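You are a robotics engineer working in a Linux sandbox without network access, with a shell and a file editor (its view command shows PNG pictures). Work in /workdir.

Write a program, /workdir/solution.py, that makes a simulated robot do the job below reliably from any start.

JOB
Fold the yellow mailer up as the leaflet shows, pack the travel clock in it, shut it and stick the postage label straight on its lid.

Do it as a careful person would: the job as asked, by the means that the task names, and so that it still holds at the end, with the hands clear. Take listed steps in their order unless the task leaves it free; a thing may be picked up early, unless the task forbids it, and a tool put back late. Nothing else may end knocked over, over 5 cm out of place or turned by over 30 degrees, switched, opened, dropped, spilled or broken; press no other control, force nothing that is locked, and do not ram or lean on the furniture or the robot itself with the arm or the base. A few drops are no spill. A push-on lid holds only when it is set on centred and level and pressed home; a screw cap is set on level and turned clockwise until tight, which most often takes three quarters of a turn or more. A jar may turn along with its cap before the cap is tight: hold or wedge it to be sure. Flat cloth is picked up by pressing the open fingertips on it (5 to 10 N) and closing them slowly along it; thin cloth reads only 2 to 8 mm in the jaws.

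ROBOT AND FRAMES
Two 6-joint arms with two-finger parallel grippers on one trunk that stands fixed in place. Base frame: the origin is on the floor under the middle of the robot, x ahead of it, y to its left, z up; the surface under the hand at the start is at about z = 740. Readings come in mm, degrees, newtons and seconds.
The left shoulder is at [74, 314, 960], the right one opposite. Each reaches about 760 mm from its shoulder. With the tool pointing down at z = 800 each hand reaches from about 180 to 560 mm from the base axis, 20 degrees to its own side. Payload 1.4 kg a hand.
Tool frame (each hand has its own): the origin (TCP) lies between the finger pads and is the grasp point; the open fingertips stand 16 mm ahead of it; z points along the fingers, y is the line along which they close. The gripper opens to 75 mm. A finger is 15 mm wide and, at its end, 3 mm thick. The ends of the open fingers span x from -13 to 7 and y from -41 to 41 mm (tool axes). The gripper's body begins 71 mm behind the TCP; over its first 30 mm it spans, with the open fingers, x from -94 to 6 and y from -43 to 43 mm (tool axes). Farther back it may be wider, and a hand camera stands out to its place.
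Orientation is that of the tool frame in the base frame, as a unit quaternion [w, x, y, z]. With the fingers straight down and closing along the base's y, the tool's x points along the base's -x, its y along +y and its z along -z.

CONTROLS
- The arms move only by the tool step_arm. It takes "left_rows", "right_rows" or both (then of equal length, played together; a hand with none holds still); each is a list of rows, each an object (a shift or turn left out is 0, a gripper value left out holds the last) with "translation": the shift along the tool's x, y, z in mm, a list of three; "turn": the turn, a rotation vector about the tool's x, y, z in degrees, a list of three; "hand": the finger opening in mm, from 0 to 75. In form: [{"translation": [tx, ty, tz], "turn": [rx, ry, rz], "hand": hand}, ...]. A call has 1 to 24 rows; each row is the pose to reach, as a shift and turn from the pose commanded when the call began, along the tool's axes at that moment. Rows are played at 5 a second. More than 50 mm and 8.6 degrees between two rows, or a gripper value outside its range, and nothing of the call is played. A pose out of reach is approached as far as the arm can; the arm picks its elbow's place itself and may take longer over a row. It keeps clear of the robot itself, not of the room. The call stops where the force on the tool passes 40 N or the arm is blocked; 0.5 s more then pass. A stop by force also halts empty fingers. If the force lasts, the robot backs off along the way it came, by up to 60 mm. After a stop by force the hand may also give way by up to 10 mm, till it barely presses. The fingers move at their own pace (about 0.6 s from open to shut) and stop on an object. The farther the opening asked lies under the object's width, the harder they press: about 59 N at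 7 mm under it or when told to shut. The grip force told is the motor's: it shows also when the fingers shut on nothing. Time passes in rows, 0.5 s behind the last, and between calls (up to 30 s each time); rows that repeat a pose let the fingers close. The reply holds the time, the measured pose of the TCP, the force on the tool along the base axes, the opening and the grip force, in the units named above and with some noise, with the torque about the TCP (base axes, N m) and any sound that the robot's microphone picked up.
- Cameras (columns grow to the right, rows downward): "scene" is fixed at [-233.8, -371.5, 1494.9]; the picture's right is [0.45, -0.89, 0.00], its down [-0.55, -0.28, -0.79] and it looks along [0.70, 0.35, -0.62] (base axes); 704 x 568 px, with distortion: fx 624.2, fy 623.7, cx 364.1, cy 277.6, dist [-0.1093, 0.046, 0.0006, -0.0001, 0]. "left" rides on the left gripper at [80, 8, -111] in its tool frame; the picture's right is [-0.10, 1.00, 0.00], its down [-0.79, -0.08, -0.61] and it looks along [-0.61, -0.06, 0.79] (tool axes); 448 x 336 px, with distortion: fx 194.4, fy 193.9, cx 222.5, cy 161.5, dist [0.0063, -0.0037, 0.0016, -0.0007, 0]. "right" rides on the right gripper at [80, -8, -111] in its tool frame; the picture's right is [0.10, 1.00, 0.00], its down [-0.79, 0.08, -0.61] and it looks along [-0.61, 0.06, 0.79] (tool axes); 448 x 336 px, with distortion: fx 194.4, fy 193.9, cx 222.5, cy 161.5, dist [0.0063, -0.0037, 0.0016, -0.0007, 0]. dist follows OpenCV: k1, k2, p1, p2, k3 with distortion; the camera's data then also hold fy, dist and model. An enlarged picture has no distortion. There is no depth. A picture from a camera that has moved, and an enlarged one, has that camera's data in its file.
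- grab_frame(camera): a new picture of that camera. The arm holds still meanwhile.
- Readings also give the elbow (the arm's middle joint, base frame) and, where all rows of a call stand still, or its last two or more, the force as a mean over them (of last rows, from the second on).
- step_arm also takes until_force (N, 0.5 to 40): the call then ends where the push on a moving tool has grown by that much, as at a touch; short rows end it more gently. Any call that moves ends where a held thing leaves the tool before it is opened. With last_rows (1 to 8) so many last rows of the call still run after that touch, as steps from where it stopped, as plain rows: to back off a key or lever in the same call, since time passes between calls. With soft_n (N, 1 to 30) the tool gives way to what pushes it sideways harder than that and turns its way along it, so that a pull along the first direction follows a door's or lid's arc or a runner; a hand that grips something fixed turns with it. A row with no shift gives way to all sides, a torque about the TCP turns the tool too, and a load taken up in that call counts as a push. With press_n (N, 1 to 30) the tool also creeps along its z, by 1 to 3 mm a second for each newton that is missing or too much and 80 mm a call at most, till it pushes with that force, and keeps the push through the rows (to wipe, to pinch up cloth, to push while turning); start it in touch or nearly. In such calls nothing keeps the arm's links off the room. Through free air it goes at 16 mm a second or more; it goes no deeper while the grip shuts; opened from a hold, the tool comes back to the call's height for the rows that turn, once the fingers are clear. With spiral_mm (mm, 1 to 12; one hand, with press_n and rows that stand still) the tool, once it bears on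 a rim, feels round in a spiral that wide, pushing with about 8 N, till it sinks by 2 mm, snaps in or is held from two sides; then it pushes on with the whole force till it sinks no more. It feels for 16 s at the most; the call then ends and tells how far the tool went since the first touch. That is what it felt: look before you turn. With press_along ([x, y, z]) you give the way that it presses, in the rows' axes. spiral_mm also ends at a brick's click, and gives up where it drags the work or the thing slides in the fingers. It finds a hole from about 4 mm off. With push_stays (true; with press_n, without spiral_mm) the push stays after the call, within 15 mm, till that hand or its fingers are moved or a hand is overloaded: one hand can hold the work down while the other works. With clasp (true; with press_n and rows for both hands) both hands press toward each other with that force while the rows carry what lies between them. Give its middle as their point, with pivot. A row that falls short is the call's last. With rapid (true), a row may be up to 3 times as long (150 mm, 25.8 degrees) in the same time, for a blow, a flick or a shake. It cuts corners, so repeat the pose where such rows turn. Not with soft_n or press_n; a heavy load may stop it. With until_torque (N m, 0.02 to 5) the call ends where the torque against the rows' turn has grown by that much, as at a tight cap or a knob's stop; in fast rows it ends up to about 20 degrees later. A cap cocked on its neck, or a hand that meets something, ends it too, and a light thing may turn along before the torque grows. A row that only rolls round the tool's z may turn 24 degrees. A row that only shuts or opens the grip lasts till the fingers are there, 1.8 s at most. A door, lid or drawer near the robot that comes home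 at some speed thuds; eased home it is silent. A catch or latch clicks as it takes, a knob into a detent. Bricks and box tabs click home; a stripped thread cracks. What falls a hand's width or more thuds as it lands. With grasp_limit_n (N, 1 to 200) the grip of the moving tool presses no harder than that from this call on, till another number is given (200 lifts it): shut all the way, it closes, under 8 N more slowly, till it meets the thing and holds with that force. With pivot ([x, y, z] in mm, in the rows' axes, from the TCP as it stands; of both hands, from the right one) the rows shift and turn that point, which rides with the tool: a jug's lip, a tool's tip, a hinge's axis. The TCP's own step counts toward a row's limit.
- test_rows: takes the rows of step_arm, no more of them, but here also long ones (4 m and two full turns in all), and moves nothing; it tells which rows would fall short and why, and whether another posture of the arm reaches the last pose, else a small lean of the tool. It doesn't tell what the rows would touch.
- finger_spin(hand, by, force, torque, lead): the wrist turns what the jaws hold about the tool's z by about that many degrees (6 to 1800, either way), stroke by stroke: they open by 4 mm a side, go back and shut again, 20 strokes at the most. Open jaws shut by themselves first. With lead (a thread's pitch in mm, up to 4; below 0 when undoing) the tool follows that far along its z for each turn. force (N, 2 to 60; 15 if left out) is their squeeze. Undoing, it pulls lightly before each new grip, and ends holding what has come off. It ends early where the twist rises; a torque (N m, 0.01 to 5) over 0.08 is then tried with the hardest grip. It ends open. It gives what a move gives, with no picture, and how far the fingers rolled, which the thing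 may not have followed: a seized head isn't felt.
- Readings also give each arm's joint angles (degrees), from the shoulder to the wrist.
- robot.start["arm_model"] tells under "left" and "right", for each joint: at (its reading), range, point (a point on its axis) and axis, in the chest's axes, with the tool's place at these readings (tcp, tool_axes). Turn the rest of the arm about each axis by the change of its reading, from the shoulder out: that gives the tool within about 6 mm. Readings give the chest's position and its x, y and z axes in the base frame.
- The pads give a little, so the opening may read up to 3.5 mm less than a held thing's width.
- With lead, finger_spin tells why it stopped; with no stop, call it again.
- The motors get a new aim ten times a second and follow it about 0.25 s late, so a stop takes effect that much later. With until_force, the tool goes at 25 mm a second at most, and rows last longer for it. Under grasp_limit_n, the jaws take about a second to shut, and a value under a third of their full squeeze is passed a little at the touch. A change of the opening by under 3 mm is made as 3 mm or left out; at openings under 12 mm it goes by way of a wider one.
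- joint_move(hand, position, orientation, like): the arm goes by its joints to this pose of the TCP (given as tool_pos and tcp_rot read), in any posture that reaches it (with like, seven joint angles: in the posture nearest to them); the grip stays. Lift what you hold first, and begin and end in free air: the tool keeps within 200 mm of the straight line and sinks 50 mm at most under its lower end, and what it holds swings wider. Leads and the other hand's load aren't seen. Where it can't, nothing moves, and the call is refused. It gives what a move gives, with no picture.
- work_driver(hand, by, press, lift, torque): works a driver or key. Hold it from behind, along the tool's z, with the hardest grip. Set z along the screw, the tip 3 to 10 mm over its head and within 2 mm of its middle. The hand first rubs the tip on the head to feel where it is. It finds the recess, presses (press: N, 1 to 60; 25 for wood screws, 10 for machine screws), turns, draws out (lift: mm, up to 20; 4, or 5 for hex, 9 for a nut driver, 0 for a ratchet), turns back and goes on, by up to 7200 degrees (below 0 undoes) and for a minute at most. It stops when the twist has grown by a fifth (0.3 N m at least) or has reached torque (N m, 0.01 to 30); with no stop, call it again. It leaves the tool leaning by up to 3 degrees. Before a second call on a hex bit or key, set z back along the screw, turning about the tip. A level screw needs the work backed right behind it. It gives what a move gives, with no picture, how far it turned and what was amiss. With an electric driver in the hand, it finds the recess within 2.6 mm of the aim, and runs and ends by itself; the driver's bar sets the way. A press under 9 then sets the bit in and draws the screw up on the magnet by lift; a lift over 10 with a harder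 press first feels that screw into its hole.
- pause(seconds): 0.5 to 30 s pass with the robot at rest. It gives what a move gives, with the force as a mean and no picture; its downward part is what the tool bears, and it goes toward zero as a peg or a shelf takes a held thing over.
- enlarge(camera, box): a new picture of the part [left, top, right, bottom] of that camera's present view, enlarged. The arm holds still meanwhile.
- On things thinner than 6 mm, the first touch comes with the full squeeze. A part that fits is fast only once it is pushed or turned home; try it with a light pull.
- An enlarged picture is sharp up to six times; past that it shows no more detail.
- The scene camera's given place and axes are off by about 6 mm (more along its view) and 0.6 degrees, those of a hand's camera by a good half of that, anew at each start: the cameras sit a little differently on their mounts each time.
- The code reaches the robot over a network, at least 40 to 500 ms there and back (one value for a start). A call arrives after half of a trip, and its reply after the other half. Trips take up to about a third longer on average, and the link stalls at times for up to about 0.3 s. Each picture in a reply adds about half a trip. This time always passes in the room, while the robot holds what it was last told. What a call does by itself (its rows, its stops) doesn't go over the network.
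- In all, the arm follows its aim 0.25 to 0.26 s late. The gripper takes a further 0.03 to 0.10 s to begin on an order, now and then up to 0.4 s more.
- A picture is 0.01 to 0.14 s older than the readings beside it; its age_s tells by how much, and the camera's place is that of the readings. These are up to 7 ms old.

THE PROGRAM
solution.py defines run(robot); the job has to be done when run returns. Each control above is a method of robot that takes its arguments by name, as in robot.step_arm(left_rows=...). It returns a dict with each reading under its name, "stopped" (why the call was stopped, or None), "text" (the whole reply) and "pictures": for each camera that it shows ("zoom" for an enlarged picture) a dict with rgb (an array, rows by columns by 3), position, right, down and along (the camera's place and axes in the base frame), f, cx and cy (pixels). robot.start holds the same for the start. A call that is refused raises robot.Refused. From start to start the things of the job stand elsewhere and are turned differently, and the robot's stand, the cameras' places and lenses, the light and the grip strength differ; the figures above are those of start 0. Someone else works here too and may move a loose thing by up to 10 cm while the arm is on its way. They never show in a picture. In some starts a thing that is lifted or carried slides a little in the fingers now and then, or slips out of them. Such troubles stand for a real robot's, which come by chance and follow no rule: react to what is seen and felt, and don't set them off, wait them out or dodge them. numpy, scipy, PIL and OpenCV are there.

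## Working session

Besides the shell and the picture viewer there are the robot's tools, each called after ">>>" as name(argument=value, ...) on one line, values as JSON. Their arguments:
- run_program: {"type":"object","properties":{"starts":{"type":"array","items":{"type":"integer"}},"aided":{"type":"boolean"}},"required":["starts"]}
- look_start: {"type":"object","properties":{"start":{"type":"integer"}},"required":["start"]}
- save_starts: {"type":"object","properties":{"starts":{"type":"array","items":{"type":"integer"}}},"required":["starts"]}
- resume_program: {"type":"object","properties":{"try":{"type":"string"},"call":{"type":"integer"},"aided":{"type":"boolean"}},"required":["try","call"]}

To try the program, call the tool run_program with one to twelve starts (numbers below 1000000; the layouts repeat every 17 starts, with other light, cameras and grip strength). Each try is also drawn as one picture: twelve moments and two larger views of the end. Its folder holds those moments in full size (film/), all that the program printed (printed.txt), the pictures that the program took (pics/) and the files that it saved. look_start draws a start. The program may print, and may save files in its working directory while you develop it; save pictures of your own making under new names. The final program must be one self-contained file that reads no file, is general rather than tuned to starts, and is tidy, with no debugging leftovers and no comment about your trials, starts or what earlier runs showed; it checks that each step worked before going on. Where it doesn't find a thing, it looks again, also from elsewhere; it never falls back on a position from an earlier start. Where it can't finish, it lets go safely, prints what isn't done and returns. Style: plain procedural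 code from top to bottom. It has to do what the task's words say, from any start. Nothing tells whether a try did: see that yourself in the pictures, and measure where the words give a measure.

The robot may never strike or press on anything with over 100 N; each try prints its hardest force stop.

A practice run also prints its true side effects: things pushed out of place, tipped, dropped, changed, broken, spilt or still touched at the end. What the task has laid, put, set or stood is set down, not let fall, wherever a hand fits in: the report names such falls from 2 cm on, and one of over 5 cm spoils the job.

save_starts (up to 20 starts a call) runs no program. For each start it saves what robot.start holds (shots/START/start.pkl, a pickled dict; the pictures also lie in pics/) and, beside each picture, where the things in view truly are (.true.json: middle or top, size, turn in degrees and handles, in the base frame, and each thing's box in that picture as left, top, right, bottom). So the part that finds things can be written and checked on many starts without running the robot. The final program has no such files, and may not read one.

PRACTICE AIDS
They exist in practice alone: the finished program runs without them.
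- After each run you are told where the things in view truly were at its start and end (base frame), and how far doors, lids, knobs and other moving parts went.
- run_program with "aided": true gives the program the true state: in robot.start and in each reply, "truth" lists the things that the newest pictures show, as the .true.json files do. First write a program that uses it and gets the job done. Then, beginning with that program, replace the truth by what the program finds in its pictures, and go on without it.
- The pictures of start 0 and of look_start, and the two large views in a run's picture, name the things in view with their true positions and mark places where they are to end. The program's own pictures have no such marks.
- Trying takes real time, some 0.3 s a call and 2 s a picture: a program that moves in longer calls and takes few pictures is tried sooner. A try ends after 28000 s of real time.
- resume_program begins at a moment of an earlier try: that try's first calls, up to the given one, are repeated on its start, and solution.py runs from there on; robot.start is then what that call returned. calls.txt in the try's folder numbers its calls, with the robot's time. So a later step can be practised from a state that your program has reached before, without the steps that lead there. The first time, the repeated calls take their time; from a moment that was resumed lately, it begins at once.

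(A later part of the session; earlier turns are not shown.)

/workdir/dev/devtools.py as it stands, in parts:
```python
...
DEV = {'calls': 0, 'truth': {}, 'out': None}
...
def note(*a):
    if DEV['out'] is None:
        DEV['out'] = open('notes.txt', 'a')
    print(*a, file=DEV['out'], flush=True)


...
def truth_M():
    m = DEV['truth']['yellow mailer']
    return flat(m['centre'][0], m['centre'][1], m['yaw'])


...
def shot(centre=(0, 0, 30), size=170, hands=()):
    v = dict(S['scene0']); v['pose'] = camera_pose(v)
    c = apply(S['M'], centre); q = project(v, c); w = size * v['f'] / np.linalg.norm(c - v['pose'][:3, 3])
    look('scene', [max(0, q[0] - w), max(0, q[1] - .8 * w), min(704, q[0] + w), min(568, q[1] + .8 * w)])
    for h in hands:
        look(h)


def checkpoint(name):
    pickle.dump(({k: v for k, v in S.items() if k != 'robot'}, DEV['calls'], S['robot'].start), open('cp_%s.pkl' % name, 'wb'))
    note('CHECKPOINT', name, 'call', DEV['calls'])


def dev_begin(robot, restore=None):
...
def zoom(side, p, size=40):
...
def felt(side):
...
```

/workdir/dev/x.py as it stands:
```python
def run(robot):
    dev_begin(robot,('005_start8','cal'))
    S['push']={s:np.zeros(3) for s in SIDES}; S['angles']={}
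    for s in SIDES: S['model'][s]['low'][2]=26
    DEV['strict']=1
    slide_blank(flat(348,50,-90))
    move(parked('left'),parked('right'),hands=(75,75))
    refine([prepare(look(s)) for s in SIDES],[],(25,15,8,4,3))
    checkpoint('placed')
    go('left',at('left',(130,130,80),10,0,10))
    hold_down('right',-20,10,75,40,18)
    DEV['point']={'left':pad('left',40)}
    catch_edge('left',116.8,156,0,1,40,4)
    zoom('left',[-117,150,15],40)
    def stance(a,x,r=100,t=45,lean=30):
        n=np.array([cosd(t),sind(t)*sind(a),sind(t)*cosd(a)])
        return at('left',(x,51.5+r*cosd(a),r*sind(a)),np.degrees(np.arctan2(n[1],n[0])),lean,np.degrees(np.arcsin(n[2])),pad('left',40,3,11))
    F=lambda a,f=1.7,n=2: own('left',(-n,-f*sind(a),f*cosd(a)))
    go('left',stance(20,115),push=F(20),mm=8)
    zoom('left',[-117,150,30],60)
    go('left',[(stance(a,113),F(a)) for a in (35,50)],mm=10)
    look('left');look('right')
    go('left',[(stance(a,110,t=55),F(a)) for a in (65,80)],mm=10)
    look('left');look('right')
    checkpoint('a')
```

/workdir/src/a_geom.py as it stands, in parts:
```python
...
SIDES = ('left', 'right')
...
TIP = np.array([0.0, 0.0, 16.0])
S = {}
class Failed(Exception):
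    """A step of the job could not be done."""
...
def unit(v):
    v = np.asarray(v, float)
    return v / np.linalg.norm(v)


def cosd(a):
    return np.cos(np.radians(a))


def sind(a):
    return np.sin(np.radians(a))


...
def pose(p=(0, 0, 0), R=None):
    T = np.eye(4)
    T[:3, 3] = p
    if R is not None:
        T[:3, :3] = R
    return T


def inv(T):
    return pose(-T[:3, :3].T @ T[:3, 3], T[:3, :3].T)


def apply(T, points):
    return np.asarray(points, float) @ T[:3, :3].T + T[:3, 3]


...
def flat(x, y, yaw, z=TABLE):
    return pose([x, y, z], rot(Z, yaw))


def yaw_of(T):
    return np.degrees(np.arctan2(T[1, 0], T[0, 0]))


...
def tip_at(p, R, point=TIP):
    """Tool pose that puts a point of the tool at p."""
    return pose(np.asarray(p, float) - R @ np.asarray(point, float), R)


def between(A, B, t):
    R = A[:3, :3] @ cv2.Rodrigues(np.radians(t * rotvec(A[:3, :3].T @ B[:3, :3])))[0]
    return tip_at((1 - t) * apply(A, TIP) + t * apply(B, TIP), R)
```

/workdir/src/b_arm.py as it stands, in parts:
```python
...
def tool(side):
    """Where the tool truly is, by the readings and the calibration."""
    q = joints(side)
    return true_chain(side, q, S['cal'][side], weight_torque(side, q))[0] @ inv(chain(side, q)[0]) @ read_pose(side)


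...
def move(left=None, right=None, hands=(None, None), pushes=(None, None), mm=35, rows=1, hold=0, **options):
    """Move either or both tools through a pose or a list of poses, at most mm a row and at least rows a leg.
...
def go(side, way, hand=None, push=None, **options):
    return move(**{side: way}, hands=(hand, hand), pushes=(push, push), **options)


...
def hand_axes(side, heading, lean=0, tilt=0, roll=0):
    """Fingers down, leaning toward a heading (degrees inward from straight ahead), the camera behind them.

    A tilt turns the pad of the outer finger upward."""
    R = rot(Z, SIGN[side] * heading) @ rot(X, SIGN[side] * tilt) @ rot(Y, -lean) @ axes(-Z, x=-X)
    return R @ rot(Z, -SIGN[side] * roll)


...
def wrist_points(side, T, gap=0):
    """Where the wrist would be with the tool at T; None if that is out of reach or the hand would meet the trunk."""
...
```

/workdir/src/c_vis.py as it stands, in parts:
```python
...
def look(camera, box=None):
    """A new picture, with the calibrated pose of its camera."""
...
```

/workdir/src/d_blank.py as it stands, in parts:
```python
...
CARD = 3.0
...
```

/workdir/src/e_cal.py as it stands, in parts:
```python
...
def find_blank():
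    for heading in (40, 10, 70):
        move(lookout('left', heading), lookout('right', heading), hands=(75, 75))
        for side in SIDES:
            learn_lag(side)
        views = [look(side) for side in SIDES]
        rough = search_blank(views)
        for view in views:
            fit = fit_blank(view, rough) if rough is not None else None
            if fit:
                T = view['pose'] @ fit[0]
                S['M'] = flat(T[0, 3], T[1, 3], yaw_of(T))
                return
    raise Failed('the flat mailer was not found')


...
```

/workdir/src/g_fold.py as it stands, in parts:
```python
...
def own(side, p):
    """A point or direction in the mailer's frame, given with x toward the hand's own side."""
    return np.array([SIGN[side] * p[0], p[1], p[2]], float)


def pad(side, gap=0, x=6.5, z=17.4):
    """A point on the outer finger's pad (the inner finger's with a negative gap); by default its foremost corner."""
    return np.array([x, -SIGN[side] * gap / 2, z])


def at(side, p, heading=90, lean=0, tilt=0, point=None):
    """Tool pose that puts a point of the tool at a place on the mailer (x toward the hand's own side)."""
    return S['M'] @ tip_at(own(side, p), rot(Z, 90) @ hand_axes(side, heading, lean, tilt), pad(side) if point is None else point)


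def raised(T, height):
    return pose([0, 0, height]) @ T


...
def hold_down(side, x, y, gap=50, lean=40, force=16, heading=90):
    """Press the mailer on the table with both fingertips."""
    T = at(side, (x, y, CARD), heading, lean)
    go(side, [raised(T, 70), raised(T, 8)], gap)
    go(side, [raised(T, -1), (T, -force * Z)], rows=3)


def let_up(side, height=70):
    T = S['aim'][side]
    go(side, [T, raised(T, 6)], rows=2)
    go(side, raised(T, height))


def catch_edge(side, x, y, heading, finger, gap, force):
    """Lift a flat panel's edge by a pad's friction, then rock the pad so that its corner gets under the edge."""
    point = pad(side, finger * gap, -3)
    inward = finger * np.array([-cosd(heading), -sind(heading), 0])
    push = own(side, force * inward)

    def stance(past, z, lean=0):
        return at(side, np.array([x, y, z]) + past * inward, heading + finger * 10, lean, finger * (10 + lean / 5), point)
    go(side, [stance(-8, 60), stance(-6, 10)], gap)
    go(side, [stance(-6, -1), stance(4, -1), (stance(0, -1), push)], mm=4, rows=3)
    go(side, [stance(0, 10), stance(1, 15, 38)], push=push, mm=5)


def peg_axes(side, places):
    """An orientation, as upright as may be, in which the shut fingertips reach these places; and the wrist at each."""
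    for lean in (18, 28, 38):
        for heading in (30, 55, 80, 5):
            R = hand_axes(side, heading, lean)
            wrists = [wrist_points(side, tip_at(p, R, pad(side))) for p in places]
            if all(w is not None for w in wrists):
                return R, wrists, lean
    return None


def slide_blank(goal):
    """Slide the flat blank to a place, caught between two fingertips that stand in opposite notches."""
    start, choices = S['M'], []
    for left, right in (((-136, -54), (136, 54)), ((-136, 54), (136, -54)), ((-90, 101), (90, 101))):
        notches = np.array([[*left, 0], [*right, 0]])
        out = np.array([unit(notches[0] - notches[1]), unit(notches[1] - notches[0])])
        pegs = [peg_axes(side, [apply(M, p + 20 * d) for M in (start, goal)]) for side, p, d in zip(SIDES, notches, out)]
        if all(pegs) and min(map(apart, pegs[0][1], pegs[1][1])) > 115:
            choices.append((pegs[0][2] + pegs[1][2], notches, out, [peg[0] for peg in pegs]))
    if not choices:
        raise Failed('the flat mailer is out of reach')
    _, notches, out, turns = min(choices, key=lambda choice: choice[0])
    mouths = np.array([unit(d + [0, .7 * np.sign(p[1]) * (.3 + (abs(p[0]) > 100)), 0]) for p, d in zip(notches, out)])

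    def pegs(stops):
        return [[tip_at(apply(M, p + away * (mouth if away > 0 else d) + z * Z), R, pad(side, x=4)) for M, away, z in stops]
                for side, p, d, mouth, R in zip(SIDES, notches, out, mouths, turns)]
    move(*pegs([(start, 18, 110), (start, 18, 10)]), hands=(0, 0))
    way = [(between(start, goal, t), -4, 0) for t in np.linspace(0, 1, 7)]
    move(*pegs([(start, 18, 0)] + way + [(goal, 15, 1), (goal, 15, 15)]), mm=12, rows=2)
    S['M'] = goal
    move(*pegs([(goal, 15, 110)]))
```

View /workdir/pics/m.png

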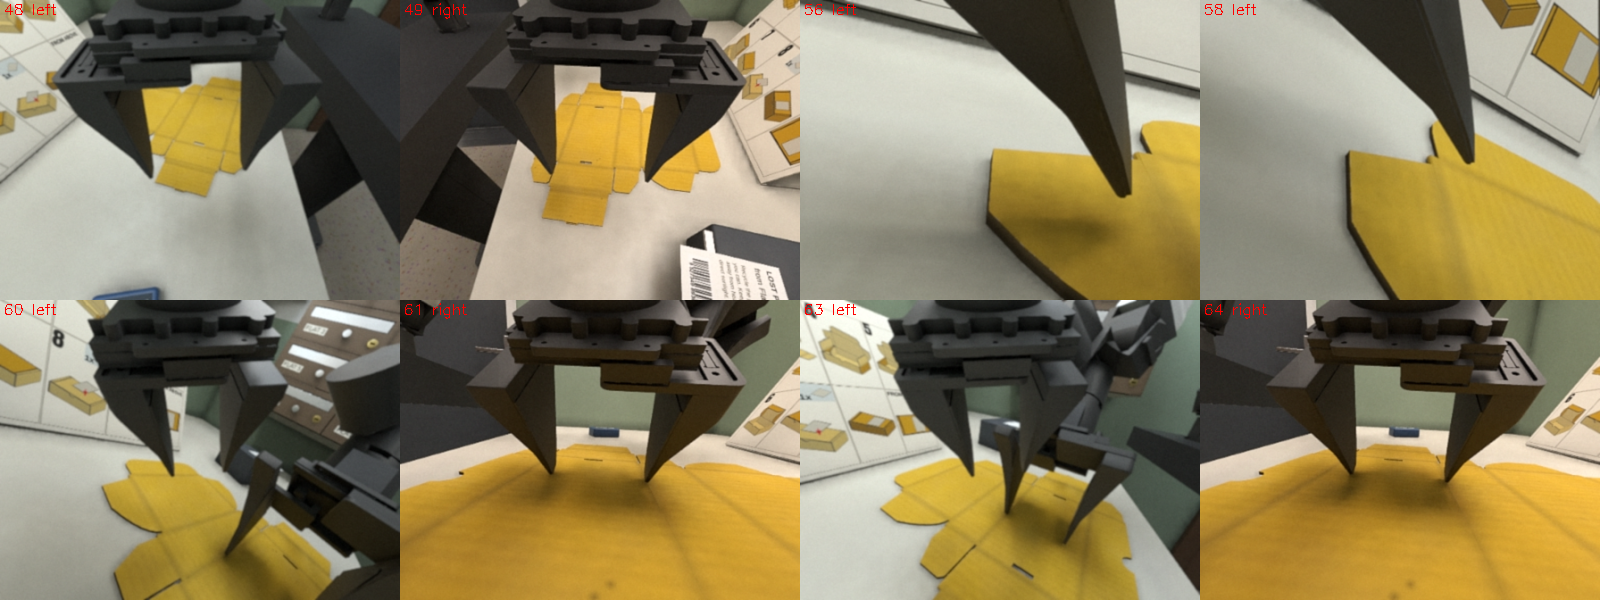

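```bash
cd /workdir; python3 - <<'EOF'
s=open('src/g_fold.py').read()
a=s.index("    way = [(between(start"); b=s.index("    S['M'] = goal")
s=s[:a]+'''    move(*pegs([(start, 18, 0), (start, -4, 0)]), pushes=(-5 * Z, -5 * Z), mm=8, rows=2)
    for side, p in zip(SIDES, notches): zoom(side, p, 30)
    move(*pegs([(between(start, goal, t), -4, 0) for t in np.linspace(0, 1, 7)]), pushes=(-5 * Z, -5 * Z), mm=12)
    S['M'] = goal
    for side, p in zip(SIDES, notches): zoom(side, p, 30)
    move(*pegs([(goal, 10, 1), (goal, 15, 15)]), rows=2)
'''+s[b:]
open('src/g_fold.py','w').write(s)
s=open('dev/x.py').read()
s=s.replace("    checkpoint('placed')\n","    checkpoint('placed')\n    if S['M'][0,3]>360: return\n")
open('dev/x.py','w').write(s)
EOF
./dry; ./mk
```

```text
seconds 32.6
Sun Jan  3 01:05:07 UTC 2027
```

>>> resume_program(try="005_start8", call=43, aided=true)

```text
start 8: the program ran to its end; ended at 69 s after 12 calls; force stops 0; side effects: none; picture: runs/025_start8/film.png
truly, at the start (base frame, mm): yellow mailer middle [394.0, 2.0, 741.0], turned -104.0 degrees; travel clock middle [454.0, 381.0, 752.0], turned -168.0 degrees; yellow mailer inside top [398.0, 1.0, 743.0], turned -104.0 degrees; postage label middle [493.0, -245.0, 815.0], turned -107.0 degrees; yellow mailer right inner wall middle [353.0, -159.0, 741.0], turned to 0.0 degrees (shut 90.0, open 0.0); yellow mailer right wall top middle [360.0, -134.0, 741.0], turned to 0.0 degrees (shut 90.0, open 0.0); yellow mailer right front ear middle [296.0, -84.0, 741.0], turned to -0.0 degrees (shut 90.0, open 0.0); yellow mailer right outer wall middle [367.0, -107.0, 741.0], turned to -0.0 degrees (shut 90.0, open 0.0); yellow mailer right back ear middle [440.0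, -120.0, 741.0], turned to 0.0 degrees (shut 90.0, open 0.0); yellow mailer front wall middle [321.0, 20.0, 741.0], turned to 0.0 degrees (shut 90.0, open 0.0); yellow mailer back wall middle [467.0, -17.0, 741.0], turned to -0.0 degrees (shut 90.0, open 0.0); yellow mailer right lid wing middle [517.0, -126.0, 741.0], turned to 0.0 degrees (shut 90.0, open 0.0); label feeder middle [532.0, -257.0, 777.0], turned -107.0 degrees; yellow mailer lid middle [539.0, -35.0, 741.0], turned to -0.0 degrees (shut 90.0, open 0.0); yellow mailer left front ear middle [348.0, 124.0, 741.0], turned to -0.0 degrees (shut 90.0, open 0.0); yellow mailer left outer wall middle [422.0, 111.0, 741.0], turned to -0.0 degrees (shut 90.0, open 0.0)
truly, at the end (base frame, mm): yellow mailer middle [394.0, 39.0, 742.0], turned -106.0 degrees; travel clock middle [454.0, 381.0, 752.0], turned -168.0 degrees; yellow mailer inside top [397.0, 38.0, 743.0], turned -106.0 degrees; postage label middle [493.0, -245.0, 815.0], turned -107.0 degrees; yellow mailer right inner wall middle [347.0, -121.0, 742.0], turned to 0.0 degrees (shut 90.0, open 0.0); yellow mailer right wall top middle [354.0, -95.0, 742.0], turned to 0.0 degrees (shut 90.0, open 0.0); yellow mailer right back ear middle [435.0, -84.0, 742.0], turned to -0.0 degrees (shut 90.0, open 0.0); yellow mailer right outer wall middle [362.0, -69.0, 742.0], turned to -0.0 degrees (shut 90.0, open 0.0); yellow mailer left inner wall middle [440.0, 199.0, 742.0], turned to 0.0 degrees (shut 90.0, open 0.0); yellow mailer left wall top middle [433.0, 173.0, 741.0], turned to 0.0 degrees (shut 90.0, open 0.0); yellow mailer left front ear middle [353.0, 163.0, 742.0], turned to 0.0 degrees (shut 90.0, open 0.0); yellow mailer left outer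 wall middle [425.0, 147.0, 742.0], turned to -0.0 degrees (shut 90.0, open 0.0); yellow mailer right lid wing middle [512.0, -94.0, 742.0], turned to 0.0 degrees (shut 90.0, open 0.0); yellow mailer right front ear middle [292.0, -43.0, 742.0], turned to 0.0 degrees (shut 90.0, open 0.0); label feeder middle [532.0, -257.0, 777.0], turned -107.0 degrees; yellow mailer left back ear middle [495.0, 121.0, 742.0], turned to 0.0 degrees (shut 90.0, open 0.0)
truly, parts that move: yellow mailer right inner wall turns from 90 (shut) to 0 (open) degrees: 0 at the start, 0 to 0 on the way, 0 at the end; yellow mailer right wall top turns from 90 (shut) to 0 (open) degrees: 0 at the start, 0 to 0 on the way, 0 at the end; yellow mailer right front ear turns from 90 (shut) to 0 (open) degrees: -0 at the start, -0 to -0 on the way, 0 at the end; yellow mailer right outer wall turns from 90 (shut) to 0 (open) degrees: -0 at the start, -0 to -0 on the way, -0 at the end; yellow mailer right back ear turns from 90 (shut) to 0 (open) degrees: 0 at the start, 0 to 0 on the way, -0 at the end; yellow mailer front wall turns from 90 (shut) to 0 (open) degrees: 0 at the start, 0 to 0 on the way, -0 at the end; yellow mailer back wall turns from 90 (shut) to 0 (open) degrees: -0 at the start, -0 to -0 on the way, 0 at the end; yellow mailer right lid wing turns from 90 (shut) to 0 (open) degrees: 0 at the start, 0 to 0 on the way, 0 at the end
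```

```bash
cd /workdir; ./nt; ./show - all 0-999 4 400
```

```text
runs/025_start8
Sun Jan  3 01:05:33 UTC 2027
#44 t59 L(-144.4 -65.9 12.2) e(-0.0 0.1 -0.3) f(-0.0 -0.1 0) o0.0 R(145.0 71.2 12.2) e(0.8 0.2 -0.4) f(0.1 -0.0 0) o0.0  M 394 2 741 y-104 t0 |  
#45 t60 L(-144.2 -71.6 2.1) e(-14.1 -21.6 -0.5) f(2.4 3.4 -11) o0.0 R(144.6 63.5 3.1) e(14.6 8.6 0.5) f(-2.8 -1.2 -6) o0.0  |  
#48 t64 L(-157.1 -126.0 3.4) e(1.0 7.8 0.8) f(-0.3 -1.3 -3) o0.0 R(90.0 44.3 5.1) e(23.4 9.4 2.6) f(-4.4 -1.6 -8) o0.0  M 394 35 741 y-106 t0 |  
#51 t66 L(-142.3 -64.7 17.5) e(-0.2 -0.5 -0.1) f(0.2 0.2 -0) o0.0 R(143.9 71.0 19.0) e(0.8 1.9 1.4) f(-0.4 0.1 -1) o0.0  M 394 39 742 y-106 t0 |  
#52 t67 L(-142.1 -61.8 114.2) e(-0.1 2.4 1.7) f(0.2 0.2 -1) o0.0 R(143.9 70.9 115.0) e(0.8 1.8 2.5) f(-0.1 0.2 -1) o0.0  |  
#53 t69 L(-213.6 32.9 142.3) e(-0.0 1.8 0.9) f(0.1 0.1 -1) o75.1 R(214.5 31.3 142.2) e(0.9 0.2 0.8) f(-0.2 0.2 -0) o75.1  |  
  fit 0.14/361 d(11.8 18.1 -6.1) 
CHECKPOINT placed call 55
```

View /workdir/pics/m.png

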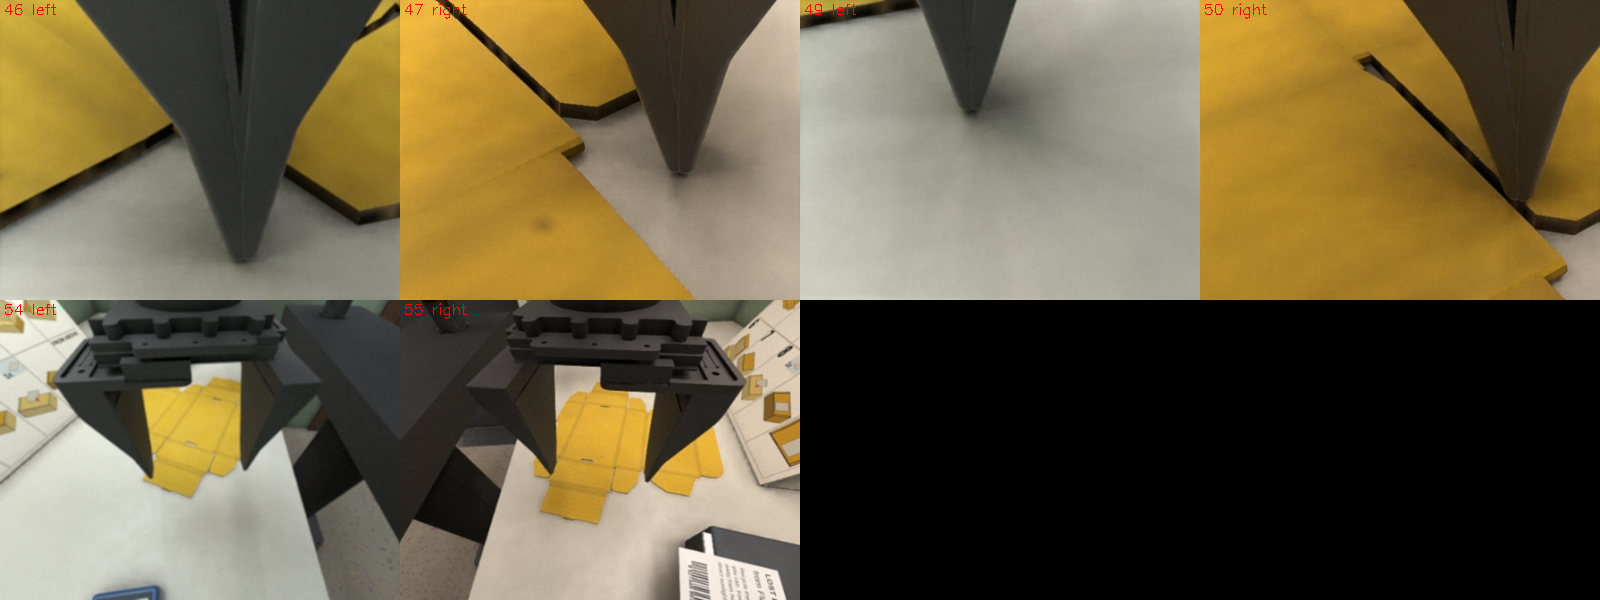

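```bash
cd /workdir; cat > dev/t.py <<'EOF'
def run(robot):
    global heard
    dev_begin(robot,('005_start16','cal'))
    S['push']={s:np.zeros(3) for s in SIDES}; S['angles']={}
    heard=lambda:None
    go('right',at('right',(260,0,160),60,0))
    k=1
    for gap,lean,f,mm,d in ((0,0,8,8,Y),(0,0,8,25,Y),(0,25,8,8,Y),(0,25,8,25,Y),(75,0,8,8,Y),(75,-15,8,8,Y),(0,-15,8,8,X),(0,25,8,8,X),(75,25,8,8,X),(0,25,20,8,X)):
        S['M']=truth_M()
        hold_down('left',20,45,gap,lean,f,60)
        a=apply(tool('left'),TIP); m=truth_M()
        D=k*d; k=-k
        go('left',pose(S['M'][:3,:3]@D*50)@S['aim']['left'],push=f*(-Z+.3*D),mm=mm,hold=1)
        b=apply(tool('left'),TIP)
        note(gap,lean,f,mm,D,'hand',b-a,'card',apply(truth_M()@inv(m),a)-a,'felt',felt('left'))
        let_up('left',30)
EOF
./mk t
```

```text
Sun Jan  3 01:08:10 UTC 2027
```

>>> resume_program(try="005_start16", call=43, aided=true)

```text
start 16: the program ran to its end; ended at 142 s after 51 calls; force stops 0; side effects: none; picture: runs/026_start16/film.png
truly, at the start (base frame, mm): yellow mailer middle [342.0, 1.0, 741.0], turned -77.0 degrees; travel clock middle [382.0, 288.0, 752.0], turned -53.0 degrees; yellow mailer inside top [346.0, 2.0, 743.0], turned -77.0 degrees; postage label middle [431.0, -357.0, 815.0], turned -65.0 degrees; yellow mailer right front ear middle [295.0, -120.0, 741.0], turned to -0.0 degrees (shut 90.0, open 0.0); yellow mailer right outer wall middle [368.0, -108.0, 741.0], turned to -0.0 degrees (shut 90.0, open 0.0); yellow mailer right wall top middle [374.0, -135.0, 741.0], turned to 0.0 degrees (shut 90.0, open 0.0); yellow mailer right inner wall middle [380.0, -161.0, 741.0], turned to 0.0 degrees (shut 90.0, open 0.0); yellow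 mailer front wall middle [269.0, -16.0, 741.0], turned to 0.0 degrees (shut 90.0, open 0.0); yellow mailer right back ear middle [439.0, -86.0, 741.0], turned to 0.0 degrees (shut 90.0, open 0.0); yellow mailer back wall middle [416.0, 19.0, 741.0], turned to -0.0 degrees (shut 90.0, open 0.0); yellow mailer right lid wing middle [510.0, -55.0, 741.0], turned to 0.0 degrees (shut 90.0, open 0.0); yellow mailer left front ear middle [245.0, 88.0, 741.0], turned to -0.0 degrees (shut 90.0, open 0.0); yellow mailer left outer wall middle [316.0, 111.0, 741.0], turned to -0.0 degrees (shut 90.0, open 0.0); yellow mailer lid middle [488.0, 36.0, 741.0], turned to -0.0 degrees (shut 90.0, open 0.0); label feeder middle [469.0, -340.0, 777.0], turned -65.0 degrees
truly, at the end (base frame, mm): yellow mailer middle [342.0, 35.0, 741.0], turned -76.0 degrees; travel clock middle [382.0, 288.0, 752.0], turned -53.0 degrees; yellow mailer inside top [346.0, 36.0, 743.0], turned -76.0 degrees; postage label middle [431.0, -357.0, 815.0], turned -65.0 degrees; yellow mailer back wall middle [416.0, 54.0, 742.0], turned to 0.0 degrees (shut 90.0, open 0.0); yellow mailer left back ear middle [388.0, 157.0, 742.0], turned to 0.1 degrees (shut 90.0, open 0.0); yellow mailer lid middle [487.0, 72.0, 742.0], turned to 0.0 degrees (shut 90.0, open 0.0); yellow mailer left outer wall middle [315.0, 144.0, 742.0], turned to 0.0 degrees (shut 90.0, open 0.0); yellow mailer left lid wing middle [465.0, 164.0, 742.0], turned to 0.1 degrees (shut 90.0, open 0.0); yellow mailer right back ear middle [441.0, -50.0, 742.0], turned to 0.1 degrees (shut 90.0, open 0.0); yellow mailer front wall middle [269.0, 17.0, 742.0], turned to 0.0 degrees (shut 90.0, open 0.0); yellow mailer left wall top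 middle [308.0, 171.0, 742.0], turned to 0.0 degrees (shut 90.0, open 0.0); yellow mailer right outer wall middle [370.0, -74.0, 742.0], turned to 0.1 degrees (shut 90.0, open 0.0); yellow mailer right lid wing middle [512.0, -19.0, 742.0], turned to 0.0 degrees (shut 90.0, open 0.0); yellow mailer left inner wall middle [301.0, 196.0, 742.0], turned to 0.0 degrees (shut 90.0, open 0.0); yellow mailer left front ear middle [244.0, 121.0, 742.0], turned to 0.0 degrees (shut 90.0, open 0.0)
truly, parts that move: yellow mailer right front ear turns from 90 (shut) to 0 (open) degrees: -0 at the start, -0 to 0.1 on the way, 0.1 at the end; yellow mailer right outer wall turns from 90 (shut) to 0 (open) degrees: -0 at the start, -0 to 0.2 on the way, 0.1 at the end; yellow mailer right wall top turns from 90 (shut) to 0 (open) degrees: 0 at the start, 0 to 0 on the way, -0 at the end; yellow mailer right inner wall turns from 90 (shut) to 0 (open) degrees: 0 at the start, 0 to 0 on the way, -0 at the end; yellow mailer front wall turns from 90 (shut) to 0 (open) degrees: 0 at the start, 0 to 0 on the way, 0 at the end; yellow mailer right back ear turns from 90 (shut) to 0 (open) degrees: 0 at the start, 0 to 0.1 on the way, 0.1 at the end; yellow mailer back wall turns from 90 (shut) to 0 (open) degrees: -0 at the start, -0 to -0 on the way, 0 at the end; yellow mailer right lid wing turns from 90 (shut) to 0 (open) degrees: 0 at the start, 0 to 0 on the way, 0 at the end
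```

```bash
cd /workdir; ./nt
```

```text
runs/026_start16
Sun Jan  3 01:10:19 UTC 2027
0 0 8 8 [0. 1. 0.] hand [35.94 12.34  0.12] card [26.  7. -0.] felt [-0.1   4.05 -8.12]
0 0 8 25 [-0. -1. -0.] hand [-42.75 -13.14   0.84] card [-28.43  -6.29   0.  ] felt [-0.26 -2.63 -7.82]
0 25 8 8 [0. 1. 0.] hand [29.95 12.36 -0.92] card [22.45  6.31  0.  ] felt [  1.09   5.56 -10.93]
0 25 8 25 [-0. -1. -0.] hand [-45.92  -9.18   0.41] card [-27.97  -3.62   0.  ] felt [ 0.3  -2.45 -7.95]
75 0 8 8 [0. 1. 0.] hand [45.66 17.29  0.19] card [33.44 13.28  0.  ] felt [ 0.93  2.78 -8.31]
75 -15 8 8 [-0. -1. -0.] hand [-49.89 -13.64  -2.17] card [-24.  -2.   0.] felt [-1.72 -2.9  -9.37]
0 -15 8 8 [1. 0. 0.] hand [ -0.94 -13.99  -1.  ] card [ 0. -8.  0.] felt [  2.94  -2.35 -10.54]
0 25 8 8 [-1. -0. -0.] hand [-14.11  46.46  -0.74] card [-10.  34.   0.] felt [-2.67  0.55 -7.6 ]
75 25 8 8 [1. 0. 0.] hand [  3.39 -32.62  -0.35] card [  3. -24.   0.] felt [  5.56   1.91 -11.91]
0 25 20 8 [-1. -0. -0.] hand [-17.83  51.68  -1.35] card [-13.  40.   0.] felt [ -6.06   0.57 -19.06]
```

```bash
cd /workdir; python3 - <<'EOF'
s=open('src/g_fold.py').read()
a=s.index("def peg_axes")
s=s[:a]+'''def reach_axes(side, places):
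    """An orientation, as upright as may be, in which the shut fingertips reach all these places."""
    for lean in (10, 0, 22, 34):
        for heading in (30, 60, 5):
            R = hand_axes(side, heading, lean)
            if all(wrist_points(side, tip_at(p + z * Z, R)) is not None for p in places for z in (0, 70)):
                return R
    raise Failed('a place is out of reach of the %s hand' % side)


def slide_blank(goal):
    """Drag the flat blank to a place with two fingertips. It follows them by about 70 %, so go in strokes."""
    pairs = np.array([[(-110, 0, CARD), (110, 0, CARD)], [(0, 150, CARD), (0, -40, CARD)]])
    for _ in range(10):
        pair = max([*pairs, *pairs[:, ::-1]], key=lambda pair: (S['M'][:3, :3] @ (pair[0] - pair[1]))[1])
        here = apply(S['M'], pair)
        miss = np.linalg.norm(apply(goal, pair) - here, axis=1).max()
        if miss < 9:
            return
        ways = apply(between(S['M'], goal, min(1, 80 / miss)), pair) - here
        downs, strokes = [], []
        for side, p, d in zip(SIDES, here, ways):
            R = reach_axes(side, [p - .2 * d, p + 1.2 * d + 10 * unit(d)])
            A, B = tip_at(p - .2 * d, R, pad(side)), tip_at(p + 1.2 * d, R, pad(side))
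            push = S['M'][:3, :3].T @ (2.2 * d / max(np.linalg.norm(d), 8) - 6 * Z)
            downs.append([raised(A, 60), raised(A, 8)])
            strokes.append([(A, -6 * Z), (A, push), (B, push), (B, -4 * Z), raised(B, 12)])
        move(*downs, hands=(0, 0))
        move(*strokes, mm=15, rows=2)
        find_blank()
    raise Failed('the flat mailer could not be slid to the working place')


'''
open('src/g_fold.py','w').write(s)
s=open('src/e_cal.py').read()
s=s.replace('''                S['M'] = flat(T[0, 3], T[1, 3], yaw_of(T))
''','''                S['M'] = flat(T[0, 3], T[1, 3], yaw_of(T))
                note('found', S['M'][:2, 3], round(yaw_of(T), 1))
''')
open('src/e_cal.py','w').write(s)
s=open('dev/x.py').read()
s=s.replace("    if S['M'][0,3]>360: return\n","").replace("flat(348,50,-90)","flat(345,50,-90)")
open('dev/x.py','w').write(s)
EOF
./mk
```

```text
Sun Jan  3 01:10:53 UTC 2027
```

>>> resume_program(try="005_start8", call=43, aided=true)

```text
start 8: the program ran to its end; ended at 103 s after 33 calls; force stops 0; side effects: lp mailer is still touched; lp mailer back is still touched; picture: runs/027_start8/film.png
truly, at the start (base frame, mm): yellow mailer middle [394.0, 2.0, 741.0], turned -104.0 degrees; travel clock middle [454.0, 381.0, 752.0], turned -168.0 degrees; yellow mailer inside top [398.0, 1.0, 743.0], turned -104.0 degrees; postage label middle [493.0, -245.0, 815.0], turned -107.0 degrees; yellow mailer right inner wall middle [353.0, -159.0, 741.0], turned to 0.0 degrees (shut 90.0, open 0.0); yellow mailer right wall top middle [360.0, -134.0, 741.0], turned to 0.0 degrees (shut 90.0, open 0.0); yellow mailer right front ear middle [296.0, -84.0, 741.0], turned to -0.0 degrees (shut 90.0, open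 0.0); yellow mailer right outer wall middle [367.0, -107.0, 741.0], turned to -0.0 degrees (shut 90.0, open 0.0); yellow mailer right back ear middle [440.0, -120.0, 741.0], turned to 0.0 degrees (shut 90.0, open 0.0); yellow mailer front wall middle [321.0, 20.0, 741.0], turned to 0.0 degrees (shut 90.0, open 0.0); yellow mailer back wall middle [467.0, -17.0, 741.0], turned to -0.0 degrees (shut 90.0, open 0.0); yellow mailer right lid wing middle [517.0, -126.0, 741.0], turned to 0.0 degrees (shut 90.0, open 0.0); label feeder middle [532.0, -257.0, 777.0], turned -107.0 degrees; yellow mailer lid middle [539.0, -35.0, 741.0], turned to -0.0 degrees (shut 90.0, open 0.0); yellow mailer left front ear middle [348.0, 124.0, 741.0], turned to -0.0 degrees (shut 90.0, open 0.0); yellow mailer left outer wall middle [422.0, 111.0, 741.0], turned to -0.0 degrees (shut 90.0, open 0.0)
truly, at the end (base frame, mm): yellow mailer middle [356.0, 56.0, 741.0], turned -92.0 degrees; travel clock middle [454.0, 381.0, 752.0], turned -168.0 degrees; yellow mailer inside top [360.0, 56.0, 743.0], turned -92.0 degrees; postage label middle [493.0, -245.0, 815.0], turned -107.0 degrees; yellow mailer back wall middle [432.0, 54.0, 742.0], turned to 0.0 degrees (shut 90.0, open 0.0); yellow mailer front wall middle [281.0, 58.0, 742.0], turned to 0.0 degrees (shut 90.0, open 0.0); yellow mailer left outer wall middle [359.0, 169.0, 742.0], turned to 0.0 degrees (shut 90.0, open 0.0); yellow mailer left back ear middle [433.0, 161.0, 742.0], turned to 0.0 degrees (shut 90.0, open 0.0); yellow mailer left wall top middle [360.0, 196.0, 742.0], turned to 0.1 degrees (shut 90.0, open 0.0); yellow mailer left front ear middle [285.0, 165.0, 742.0], turned to 0.0 degrees (shut 90.0, open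 0.0); yellow mailer right outer wall middle [353.0, -56.0, 742.0], turned to 0.0 degrees (shut 90.0, open 0.0); yellow mailer right back ear middle [427.0, -53.0, 742.0], turned to 0.0 degrees (shut 90.0, open 0.0); yellow mailer left inner wall middle [361.0, 223.0, 742.0], turned to -0.0 degrees (shut 90.0, open 0.0); yellow mailer lid middle [505.0, 52.0, 742.0], turned to -0.0 degrees (shut 90.0, open 0.0); yellow mailer right front ear middle [279.0, -49.0, 742.0], turned to 0.0 degrees (shut 90.0, open 0.0); yellow mailer left lid wing middle [509.0, 146.0, 742.0], turned to 0.3 degrees (shut 90.0, open 0.0)
truly, parts that move: yellow mailer right inner wall turns from 90 (shut) to 0 (open) degrees: 0 at the start, 0 to 0 on the way, -0 at the end; yellow mailer right wall top turns from 90 (shut) to 0 (open) degrees: 0 at the start, 0 to 0.2 on the way, 0.2 at the end; yellow mailer right front ear turns from 90 (shut) to 0 (open) degrees: -0 at the start, -0 to -0 on the way, 0 at the end; yellow mailer right outer wall turns from 90 (shut) to 0 (open) degrees: -0 at the start, -0 to -0 on the way, 0 at the end; yellow mailer right back ear turns from 90 (shut) to 0 (open) degrees: 0 at the start, 0 to 0 on the way, 0 at the end; yellow mailer front wall turns from 90 (shut) to 0 (open) degrees: 0 at the start, 0 to 0 on the way, 0 at the end; yellow mailer back wall turns from 90 (shut) to 0 (open) degrees: -0 at the start, -0 to 3.5 on the way, 0 at the end; yellow mailer right lid wing turns from 90 (shut) to 0 (open) degrees: 0 at the start, 0 to 0 on the way, 0 at the end
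```

```bash
cd /workdir; ./nt; ./show - all 60-999 4 400
```

```text
runs/027_start8
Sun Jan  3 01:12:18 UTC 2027
#44 t59 L(-101.2 18.7 13.5) e(-0.1 -1.6 0.0) f(0.1 0.1 -0) o0.0 R(112.9 7.4 12.5) e(-1.0 -1.6 -1.0) f(0.2 0.2 1) o0.0  M 394 2 741 y-104 t0 |  
#45 t63 L(-152.2 -78.2 19.8) e(-0.5 1.9 2.2) f(0.1 0.3 -2) o0.0 R(55.9 -22.5 18.7) e(0.1 1.0 1.2) f(-0.6 -0.2 -1) o0.0  M 366 52 742 y-96 t0 |  
#46 t65 L(-216.4 -156.6 206.5) e(-1.7 -0.3 1.5) f(0.2 -0.1 -1) o75.1 R(189.2 -45.1 206.1) e(-2.3 4.5 1.1) f(0.1 -0.4 -1) o75.1  |  
found [359.83  45.15] -96.2
#49 t68 L(-106.9 9.9 10.6) e(0.1 -1.1 -2.9) f(-0.0 -0.4 2) o0.0 R(107.1 5.7 12.1) e(-0.0 0.0 -1.4) f(0.1 -0.1 1) o0.0  |  
#50 t71 L(-109.8 -24.5 19.0) e(0.8 2.4 1.5) f(0.4 0.1 -1) o0.0 R(102.7 2.4 17.4) e(1.0 1.5 -0.1) f(-0.5 -0.1 -0) o0.0  M 359 55 742 y-93 t0 |  
#51 t73 L(-186.0 -89.2 207.2) e(0.2 1.2 2.2) f(-0.1 -0.3 -2) o75.1 R(229.5 -43.7 207.4) e(-1.8 1.5 2.4) f(0.1 -0.3 -2) o75.1  |  
found [352.61  47.57] -93.2
#54 t76 L(-108.8 8.8 11.9) e(-1.9 0.5 -1.6) f(0.2 -0.0 1) o0.0 R(108.5 2.7 12.2) e(1.5 -2.7 -1.3) f(0.3 -0.1 1) o0.0  |  
#55 t79 L(-109.5 -8.7 18.8) e(-0.1 2.5 1.3) f(0.3 0.3 -1) o0.0 R(103.9 4.1 18.4) e(-0.1 0.8 0.9) f(-0.4 -0.0 -1) o0.0  M 356 56 742 y-92 t0 |  
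#56 t81 L(-189.4 -73.1 206.2) e(-0.8 0.3 1.2) f(0.1 -0.1 -1) o75.1 R(230.0 -49.2 204.5) e(-0.7 0.5 -0.5) f(0.2 -0.2 0) o75.1  |  
found [348.53  47.65] -92.4
#59 t84 L(-211.9 31.8 141.9) e(1.7 0.7 0.5) f(0.1 0.1 -1) o75.1 R(213.9 33.9 141.5) e(0.3 2.8 0.1) f(0.1 0.0 -0) o75.1  |  
  fit 0.85/337 d(0.4 0.8 0.1) 
CHECKPOINT placed call 61
#62 t87 L(-129.8 137.5 82.0) e(-0.7 1.1 0.7) f(0.1 -0.2 -0) o75.1 R(213.6 32.3 140.7) e(0.3 2.5 -0.7) f(0.0 -0.1 0) o75.1  |  
#63 t89 L(-129.2 137.8 83.0) e(-0.1 1.3 1.6) f(0.2 0.1 -1) o75.1 R(-24.9 8.2 12.8) e(-0.9 -1.8 -3.4) f(0.9 -0.1 2) o75.1  |  
#64 t91 R(-21.4 4.5 4.5) e(2.7 -5.5 -3.7) f(-0.1 -0.0 -17) o75.1  M 356 56 741 y-92 t0 |  
#65 t92 L(-124.0 148.3 9.5) e(0.4 1.7 -0.5) f(-0.0 0.2 -0) o40.0  |  
#66 t95 L(-115.9 147.9 1.5) e(2.6 1.2 2.5) f(3.9 0.1 -1) o40.3 R(-20.7 4.4 4.2) e(3.3 -5.6 -4.0) f(-0.2 0.0 -17) o75.1  |  
#67 t97 L(-113.9 146.9 7.2) e(1.5 -1.4 -2.2) f(3.3 -0.1 1) o40.3  | B=4 L=2 lw=6 
#69 t99 L(-102.4 144.8 36.9) e(7.9 0.8 8.2) f(1.2 0.3 -0) o40.0  |  
#71 t100 L(-98.1 104.7 73.6) e(12.2 -9.2 3.5) f(-0.2 0.4 -0) o40.0  |  
#74 t102 L(-98.5 55.4 90.2) e(10.7 -12.7 -1.1) f(-0.1 0.1 0) o40.0  |  
CHECKPOINT a call 76
```

View /workdir/pics/m.png

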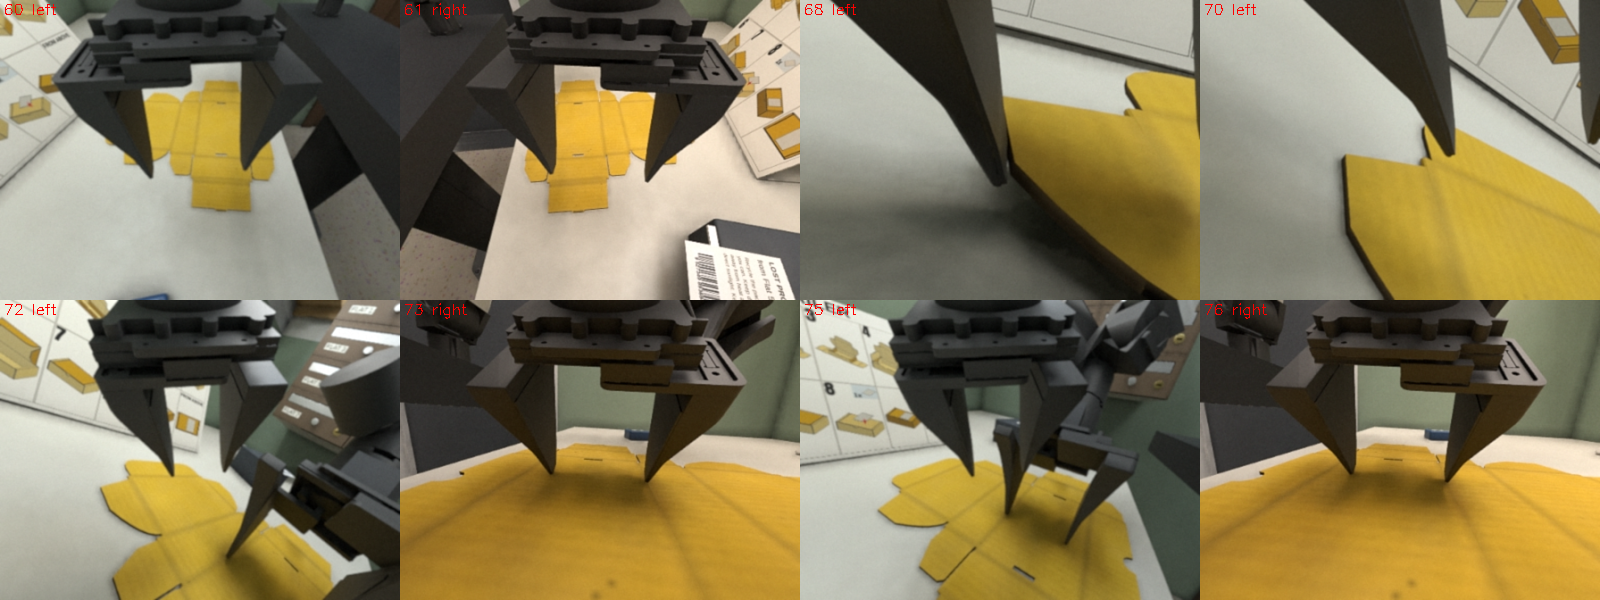

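```bash
cd /workdir; python3 - <<'EOF'
s=open('src/g_fold.py').read()
s=s.replace('''    def stance(past, z, lean=0):
        return at(side, np.array([x, y, z]) + past * inward, heading + finger * 10, lean, finger * (10 + lean / 5), point)
''','''    def stance(past, z, lean=0, tilt=10, turn=10):
        return at(side, np.array([x, y, z]) + past * inward, heading + finger * turn, lean, finger * tilt, point)
''').replace('''    go(side, [stance(0, 10), stance(1, 15, 38)], push=push, mm=5)
''','''    go(side, [stance(0, 10), stance(1, 14, 38, 18)], push=push, mm=5)
    zoom(side, own(side, [x, y, 12]), 30)
    go(side, stance(1, 14, 38, wedge, 0), push=push, mm=5)
''').replace("finger, gap, force):","finger, gap, force, wedge):")
open('src/g_fold.py','w').write(s)
EOF
cat > dev/x.py <<'EOF'
def run(robot):
    dev_begin(robot,('027_start8','placed'))
    DEV['strict']=1
    go('left',at('left',(130,130,80),10,0,10))
    hold_down('right',-20,10,75,40,18)
    DEV['point']={'left':pad('left',40)}
    catch_edge('left',116.8,163,0,1,40,4,48)
    zoom('left',[-117,155,15],30)
    def stance(a,x,r=104,t=50,lean=35):
        n=np.array([cosd(t),sind(t)*sind(a),sind(t)*cosd(a)])
        return at('left',(x,51.5+r*cosd(a),r*sind(a)),np.degrees(np.arctan2(n[1],n[0])),lean,np.degrees(np.arcsin(n[2])),pad('left',40,3,11))
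    F=lambda a,f=1.7,n=3: own('left',(-n,-f*sind(a),f*cosd(a)))
    go('left',stance(12,113),push=F(12),mm=4)
    zoom('left',[-117,150,25],40)
    go('left',stance(22,111),push=F(22),mm=6)
    zoom('left',[-117,150,40],60)
    go('left',[(stance(a,109),F(a)) for a in (35,50)],mm=10)
    look('left');look('right')
    go('left',[(stance(a,106,t=55),F(a)) for a in (65,80)],mm=10)
    look('left');shot()
    checkpoint('a')
EOF
./dry; ./mk
```

```text
seconds 23.0
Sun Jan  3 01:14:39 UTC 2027
```

>>> resume_program(try="027_start8", call=61, aided=true)

```text
start 8: the program ran to its end; ended at 106 s after 19 calls; force stops 0; side effects: lp mailer is still touched; lp mailer back is still touched; picture: runs/028_start8/film.png
truly, at the start (base frame, mm): yellow mailer middle [394.0, 2.0, 741.0], turned -104.0 degrees; travel clock middle [454.0, 381.0, 752.0], turned -168.0 degrees; yellow mailer inside top [398.0, 1.0, 743.0], turned -104.0 degrees; postage label middle [493.0, -245.0, 815.0], turned -107.0 degrees; yellow mailer right inner wall middle [353.0, -159.0, 741.0], turned to 0.0 degrees (shut 90.0, open 0.0); yellow mailer right wall top middle [360.0, -134.0, 741.0], turned to 0.0 degrees (shut 90.0, open 0.0); yellow mailer right front ear middle [296.0, -84.0, 741.0], turned to -0.0 degrees (shut 90.0, open 0.0); yellow mailer right outer wall middle [367.0, -107.0, 741.0], turned to -0.0 degrees (shut 90.0, open 0.0); yellow mailer right back ear middle [440.0, -120.0, 741.0], turned to 0.0 degrees (shut 90.0, open 0.0); yellow mailer front wall middle [321.0, 20.0, 741.0], turned to 0.0 degrees (shut 90.0, open 0.0); yellow mailer back wall middle [467.0, -17.0, 741.0], turned to -0.0 degrees (shut 90.0, open 0.0); yellow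 mailer right lid wing middle [517.0, -126.0, 741.0], turned to 0.0 degrees (shut 90.0, open 0.0); label feeder middle [532.0, -257.0, 777.0], turned -107.0 degrees; yellow mailer lid middle [539.0, -35.0, 741.0], turned to -0.0 degrees (shut 90.0, open 0.0); yellow mailer left front ear middle [348.0, 124.0, 741.0], turned to -0.0 degrees (shut 90.0, open 0.0); yellow mailer left outer wall middle [422.0, 111.0, 741.0], turned to -0.0 degrees (shut 90.0, open 0.0)
truly, at the end (base frame, mm): yellow mailer middle [356.0, 56.0, 741.0], turned -92.0 degrees; travel clock middle [454.0, 381.0, 752.0], turned -168.0 degrees; yellow mailer inside top [360.0, 56.0, 743.0], turned -92.0 degrees; postage label middle [493.0, -245.0, 815.0], turned -107.0 degrees; yellow mailer back wall middle [432.0, 54.0, 742.0], turned to 1.3 degrees (shut 90.0, open 0.0); yellow mailer front wall middle [281.0, 59.0, 742.0], turned to 0.0 degrees (shut 90.0, open 0.0); yellow mailer left outer wall middle [359.0, 169.0, 742.0], turned to 0.0 degrees (shut 90.0, open 0.0); yellow mailer left back ear middle [433.0, 161.0, 742.0], turned to 0.0 degrees (shut 90.0, open 0.0); yellow mailer left wall top middle [360.0, 196.0, 742.0], turned to 0.1 degrees (shut 90.0, open 0.0); yellow mailer left front ear middle [285.0, 166.0, 742.0], turned to 0.0 degrees (shut 90.0, open 0.0); yellow mailer right outer wall middle [352.0, -56.0, 742.0], turned to 0.0 degrees (shut 90.0, open 0.0); yellow mailer right back ear middle [427.0, -53.0, 742.0], turned to 0.0 degrees (shut 90.0, open 0.0); yellow mailer lid middle [505.0, 52.0, 744.0], turned to 0.4 degrees (shut 90.0, open 0.0); yellow mailer left inner wall middle [361.0, 223.0, 742.0], turned to -0.0 degrees (shut 90.0, open 0.0); yellow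 mailer right front ear middle [278.0, -48.0, 742.0], turned to 0.0 degrees (shut 90.0, open 0.0); yellow mailer left lid wing middle [509.0, 144.0, 752.0], turned to 26.9 degrees (shut 90.0, open 0.0)
truly, parts that move: yellow mailer right inner wall turns from 90 (shut) to 0 (open) degrees: 0 at the start, 0 to 0 on the way, -0 at the end; yellow mailer right wall top turns from 90 (shut) to 0 (open) degrees: 0 at the start, 0 to 0.2 on the way, 0.2 at the end; yellow mailer right front ear turns from 90 (shut) to 0 (open) degrees: -0 at the start, -0 to -0 on the way, 0 at the end; yellow mailer right outer wall turns from 90 (shut) to 0 (open) degrees: -0 at the start, -0 to -0 on the way, 0 at the end; yellow mailer right back ear turns from 90 (shut) to 0 (open) degrees: 0 at the start, 0 to 0 on the way, 0 at the end; yellow mailer front wall turns from 90 (shut) to 0 (open) degrees: 0 at the start, 0 to 0 on the way, 0 at the end; yellow mailer back wall turns from 90 (shut) to 0 (open) degrees: -0 at the start, -0 to 9.6 on the way, 1.3 at the end; yellow mailer right lid wing turns from 90 (shut) to 0 (open) degrees: 0 at the start, 0 to 0 on the way, 0 at the end
```

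```bash
cd /workdir; ./nt; ./show - all 60-999 4 400
```

```text
runs/028_start8
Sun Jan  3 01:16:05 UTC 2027
#62 t86 L(-129.7 137.8 82.6) e(-0.6 1.4 1.2) f(0.4 -0.0 -0) o75.1 R(213.4 32.4 140.8) e(0.1 2.6 -0.6) f(0.0 -0.1 0) o75.1  M 356 56 742 y-92 t0 |  
#63 t89 L(-129.7 137.9 81.8) e(-0.6 1.4 0.5) f(0.3 -0.1 -0) o75.1 R(-24.6 8.1 13.3) e(-0.6 -1.9 -2.9) f(0.8 -0.2 1) o75.1  |  
#64 t91 R(-20.5 5.7 4.2) e(3.6 -4.3 -4.0) f(-0.1 -0.1 -17) o74.8  M 356 57 741 y-92 t0 |  
#65 t92 L(-124.0 156.7 9.8) e(0.4 3.0 -0.2) f(0.1 0.1 -0) o40.0 R(-20.8 4.6 3.9) e(3.3 -5.4 -4.3) f(0.0 -0.0 -17) o74.8  |  
#66 t94 L(-116.3 153.5 1.0) e(2.1 -0.1 2.0) f(4.0 0.0 -0) o40.3  |  
#67 t97 L(-114.0 152.8 4.9) e(1.3 -2.6 -3.6) f(3.6 0.0 1) o40.3  | B=3 L=1 lw=4 
#69 t99 L(-110.4 152.3 5.1) e(1.0 -3.3 -5.0) f(3.2 -0.3 2) o40.3  | B=3 L=1 lw=5 
#71 t100 L(-108.1 151.1 16.5) e(-0.6 -1.6 -0.3) f(4.1 1.1 1) o40.3  M 356 56 741 y-92 t0 | B=6 L=3 lw=10 
#73 t102 L(-107.0 146.4 33.6) e(-1.0 -0.2 -0.3) f(3.6 -0.2 2) o40.3  | B=10 L=6 lw=22 
#75 t103 L(-89.3 104.6 79.9) e(16.6 -12.0 6.6) f(0.1 0.3 -0) o40.0  | B=1 lw=27 
#78 t105 L(-89.2 56.9 96.8) e(15.5 -12.2 1.5) f(0.3 0.4 -1) o40.0  | B=1 lw=27 
CHECKPOINT a call 80
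```

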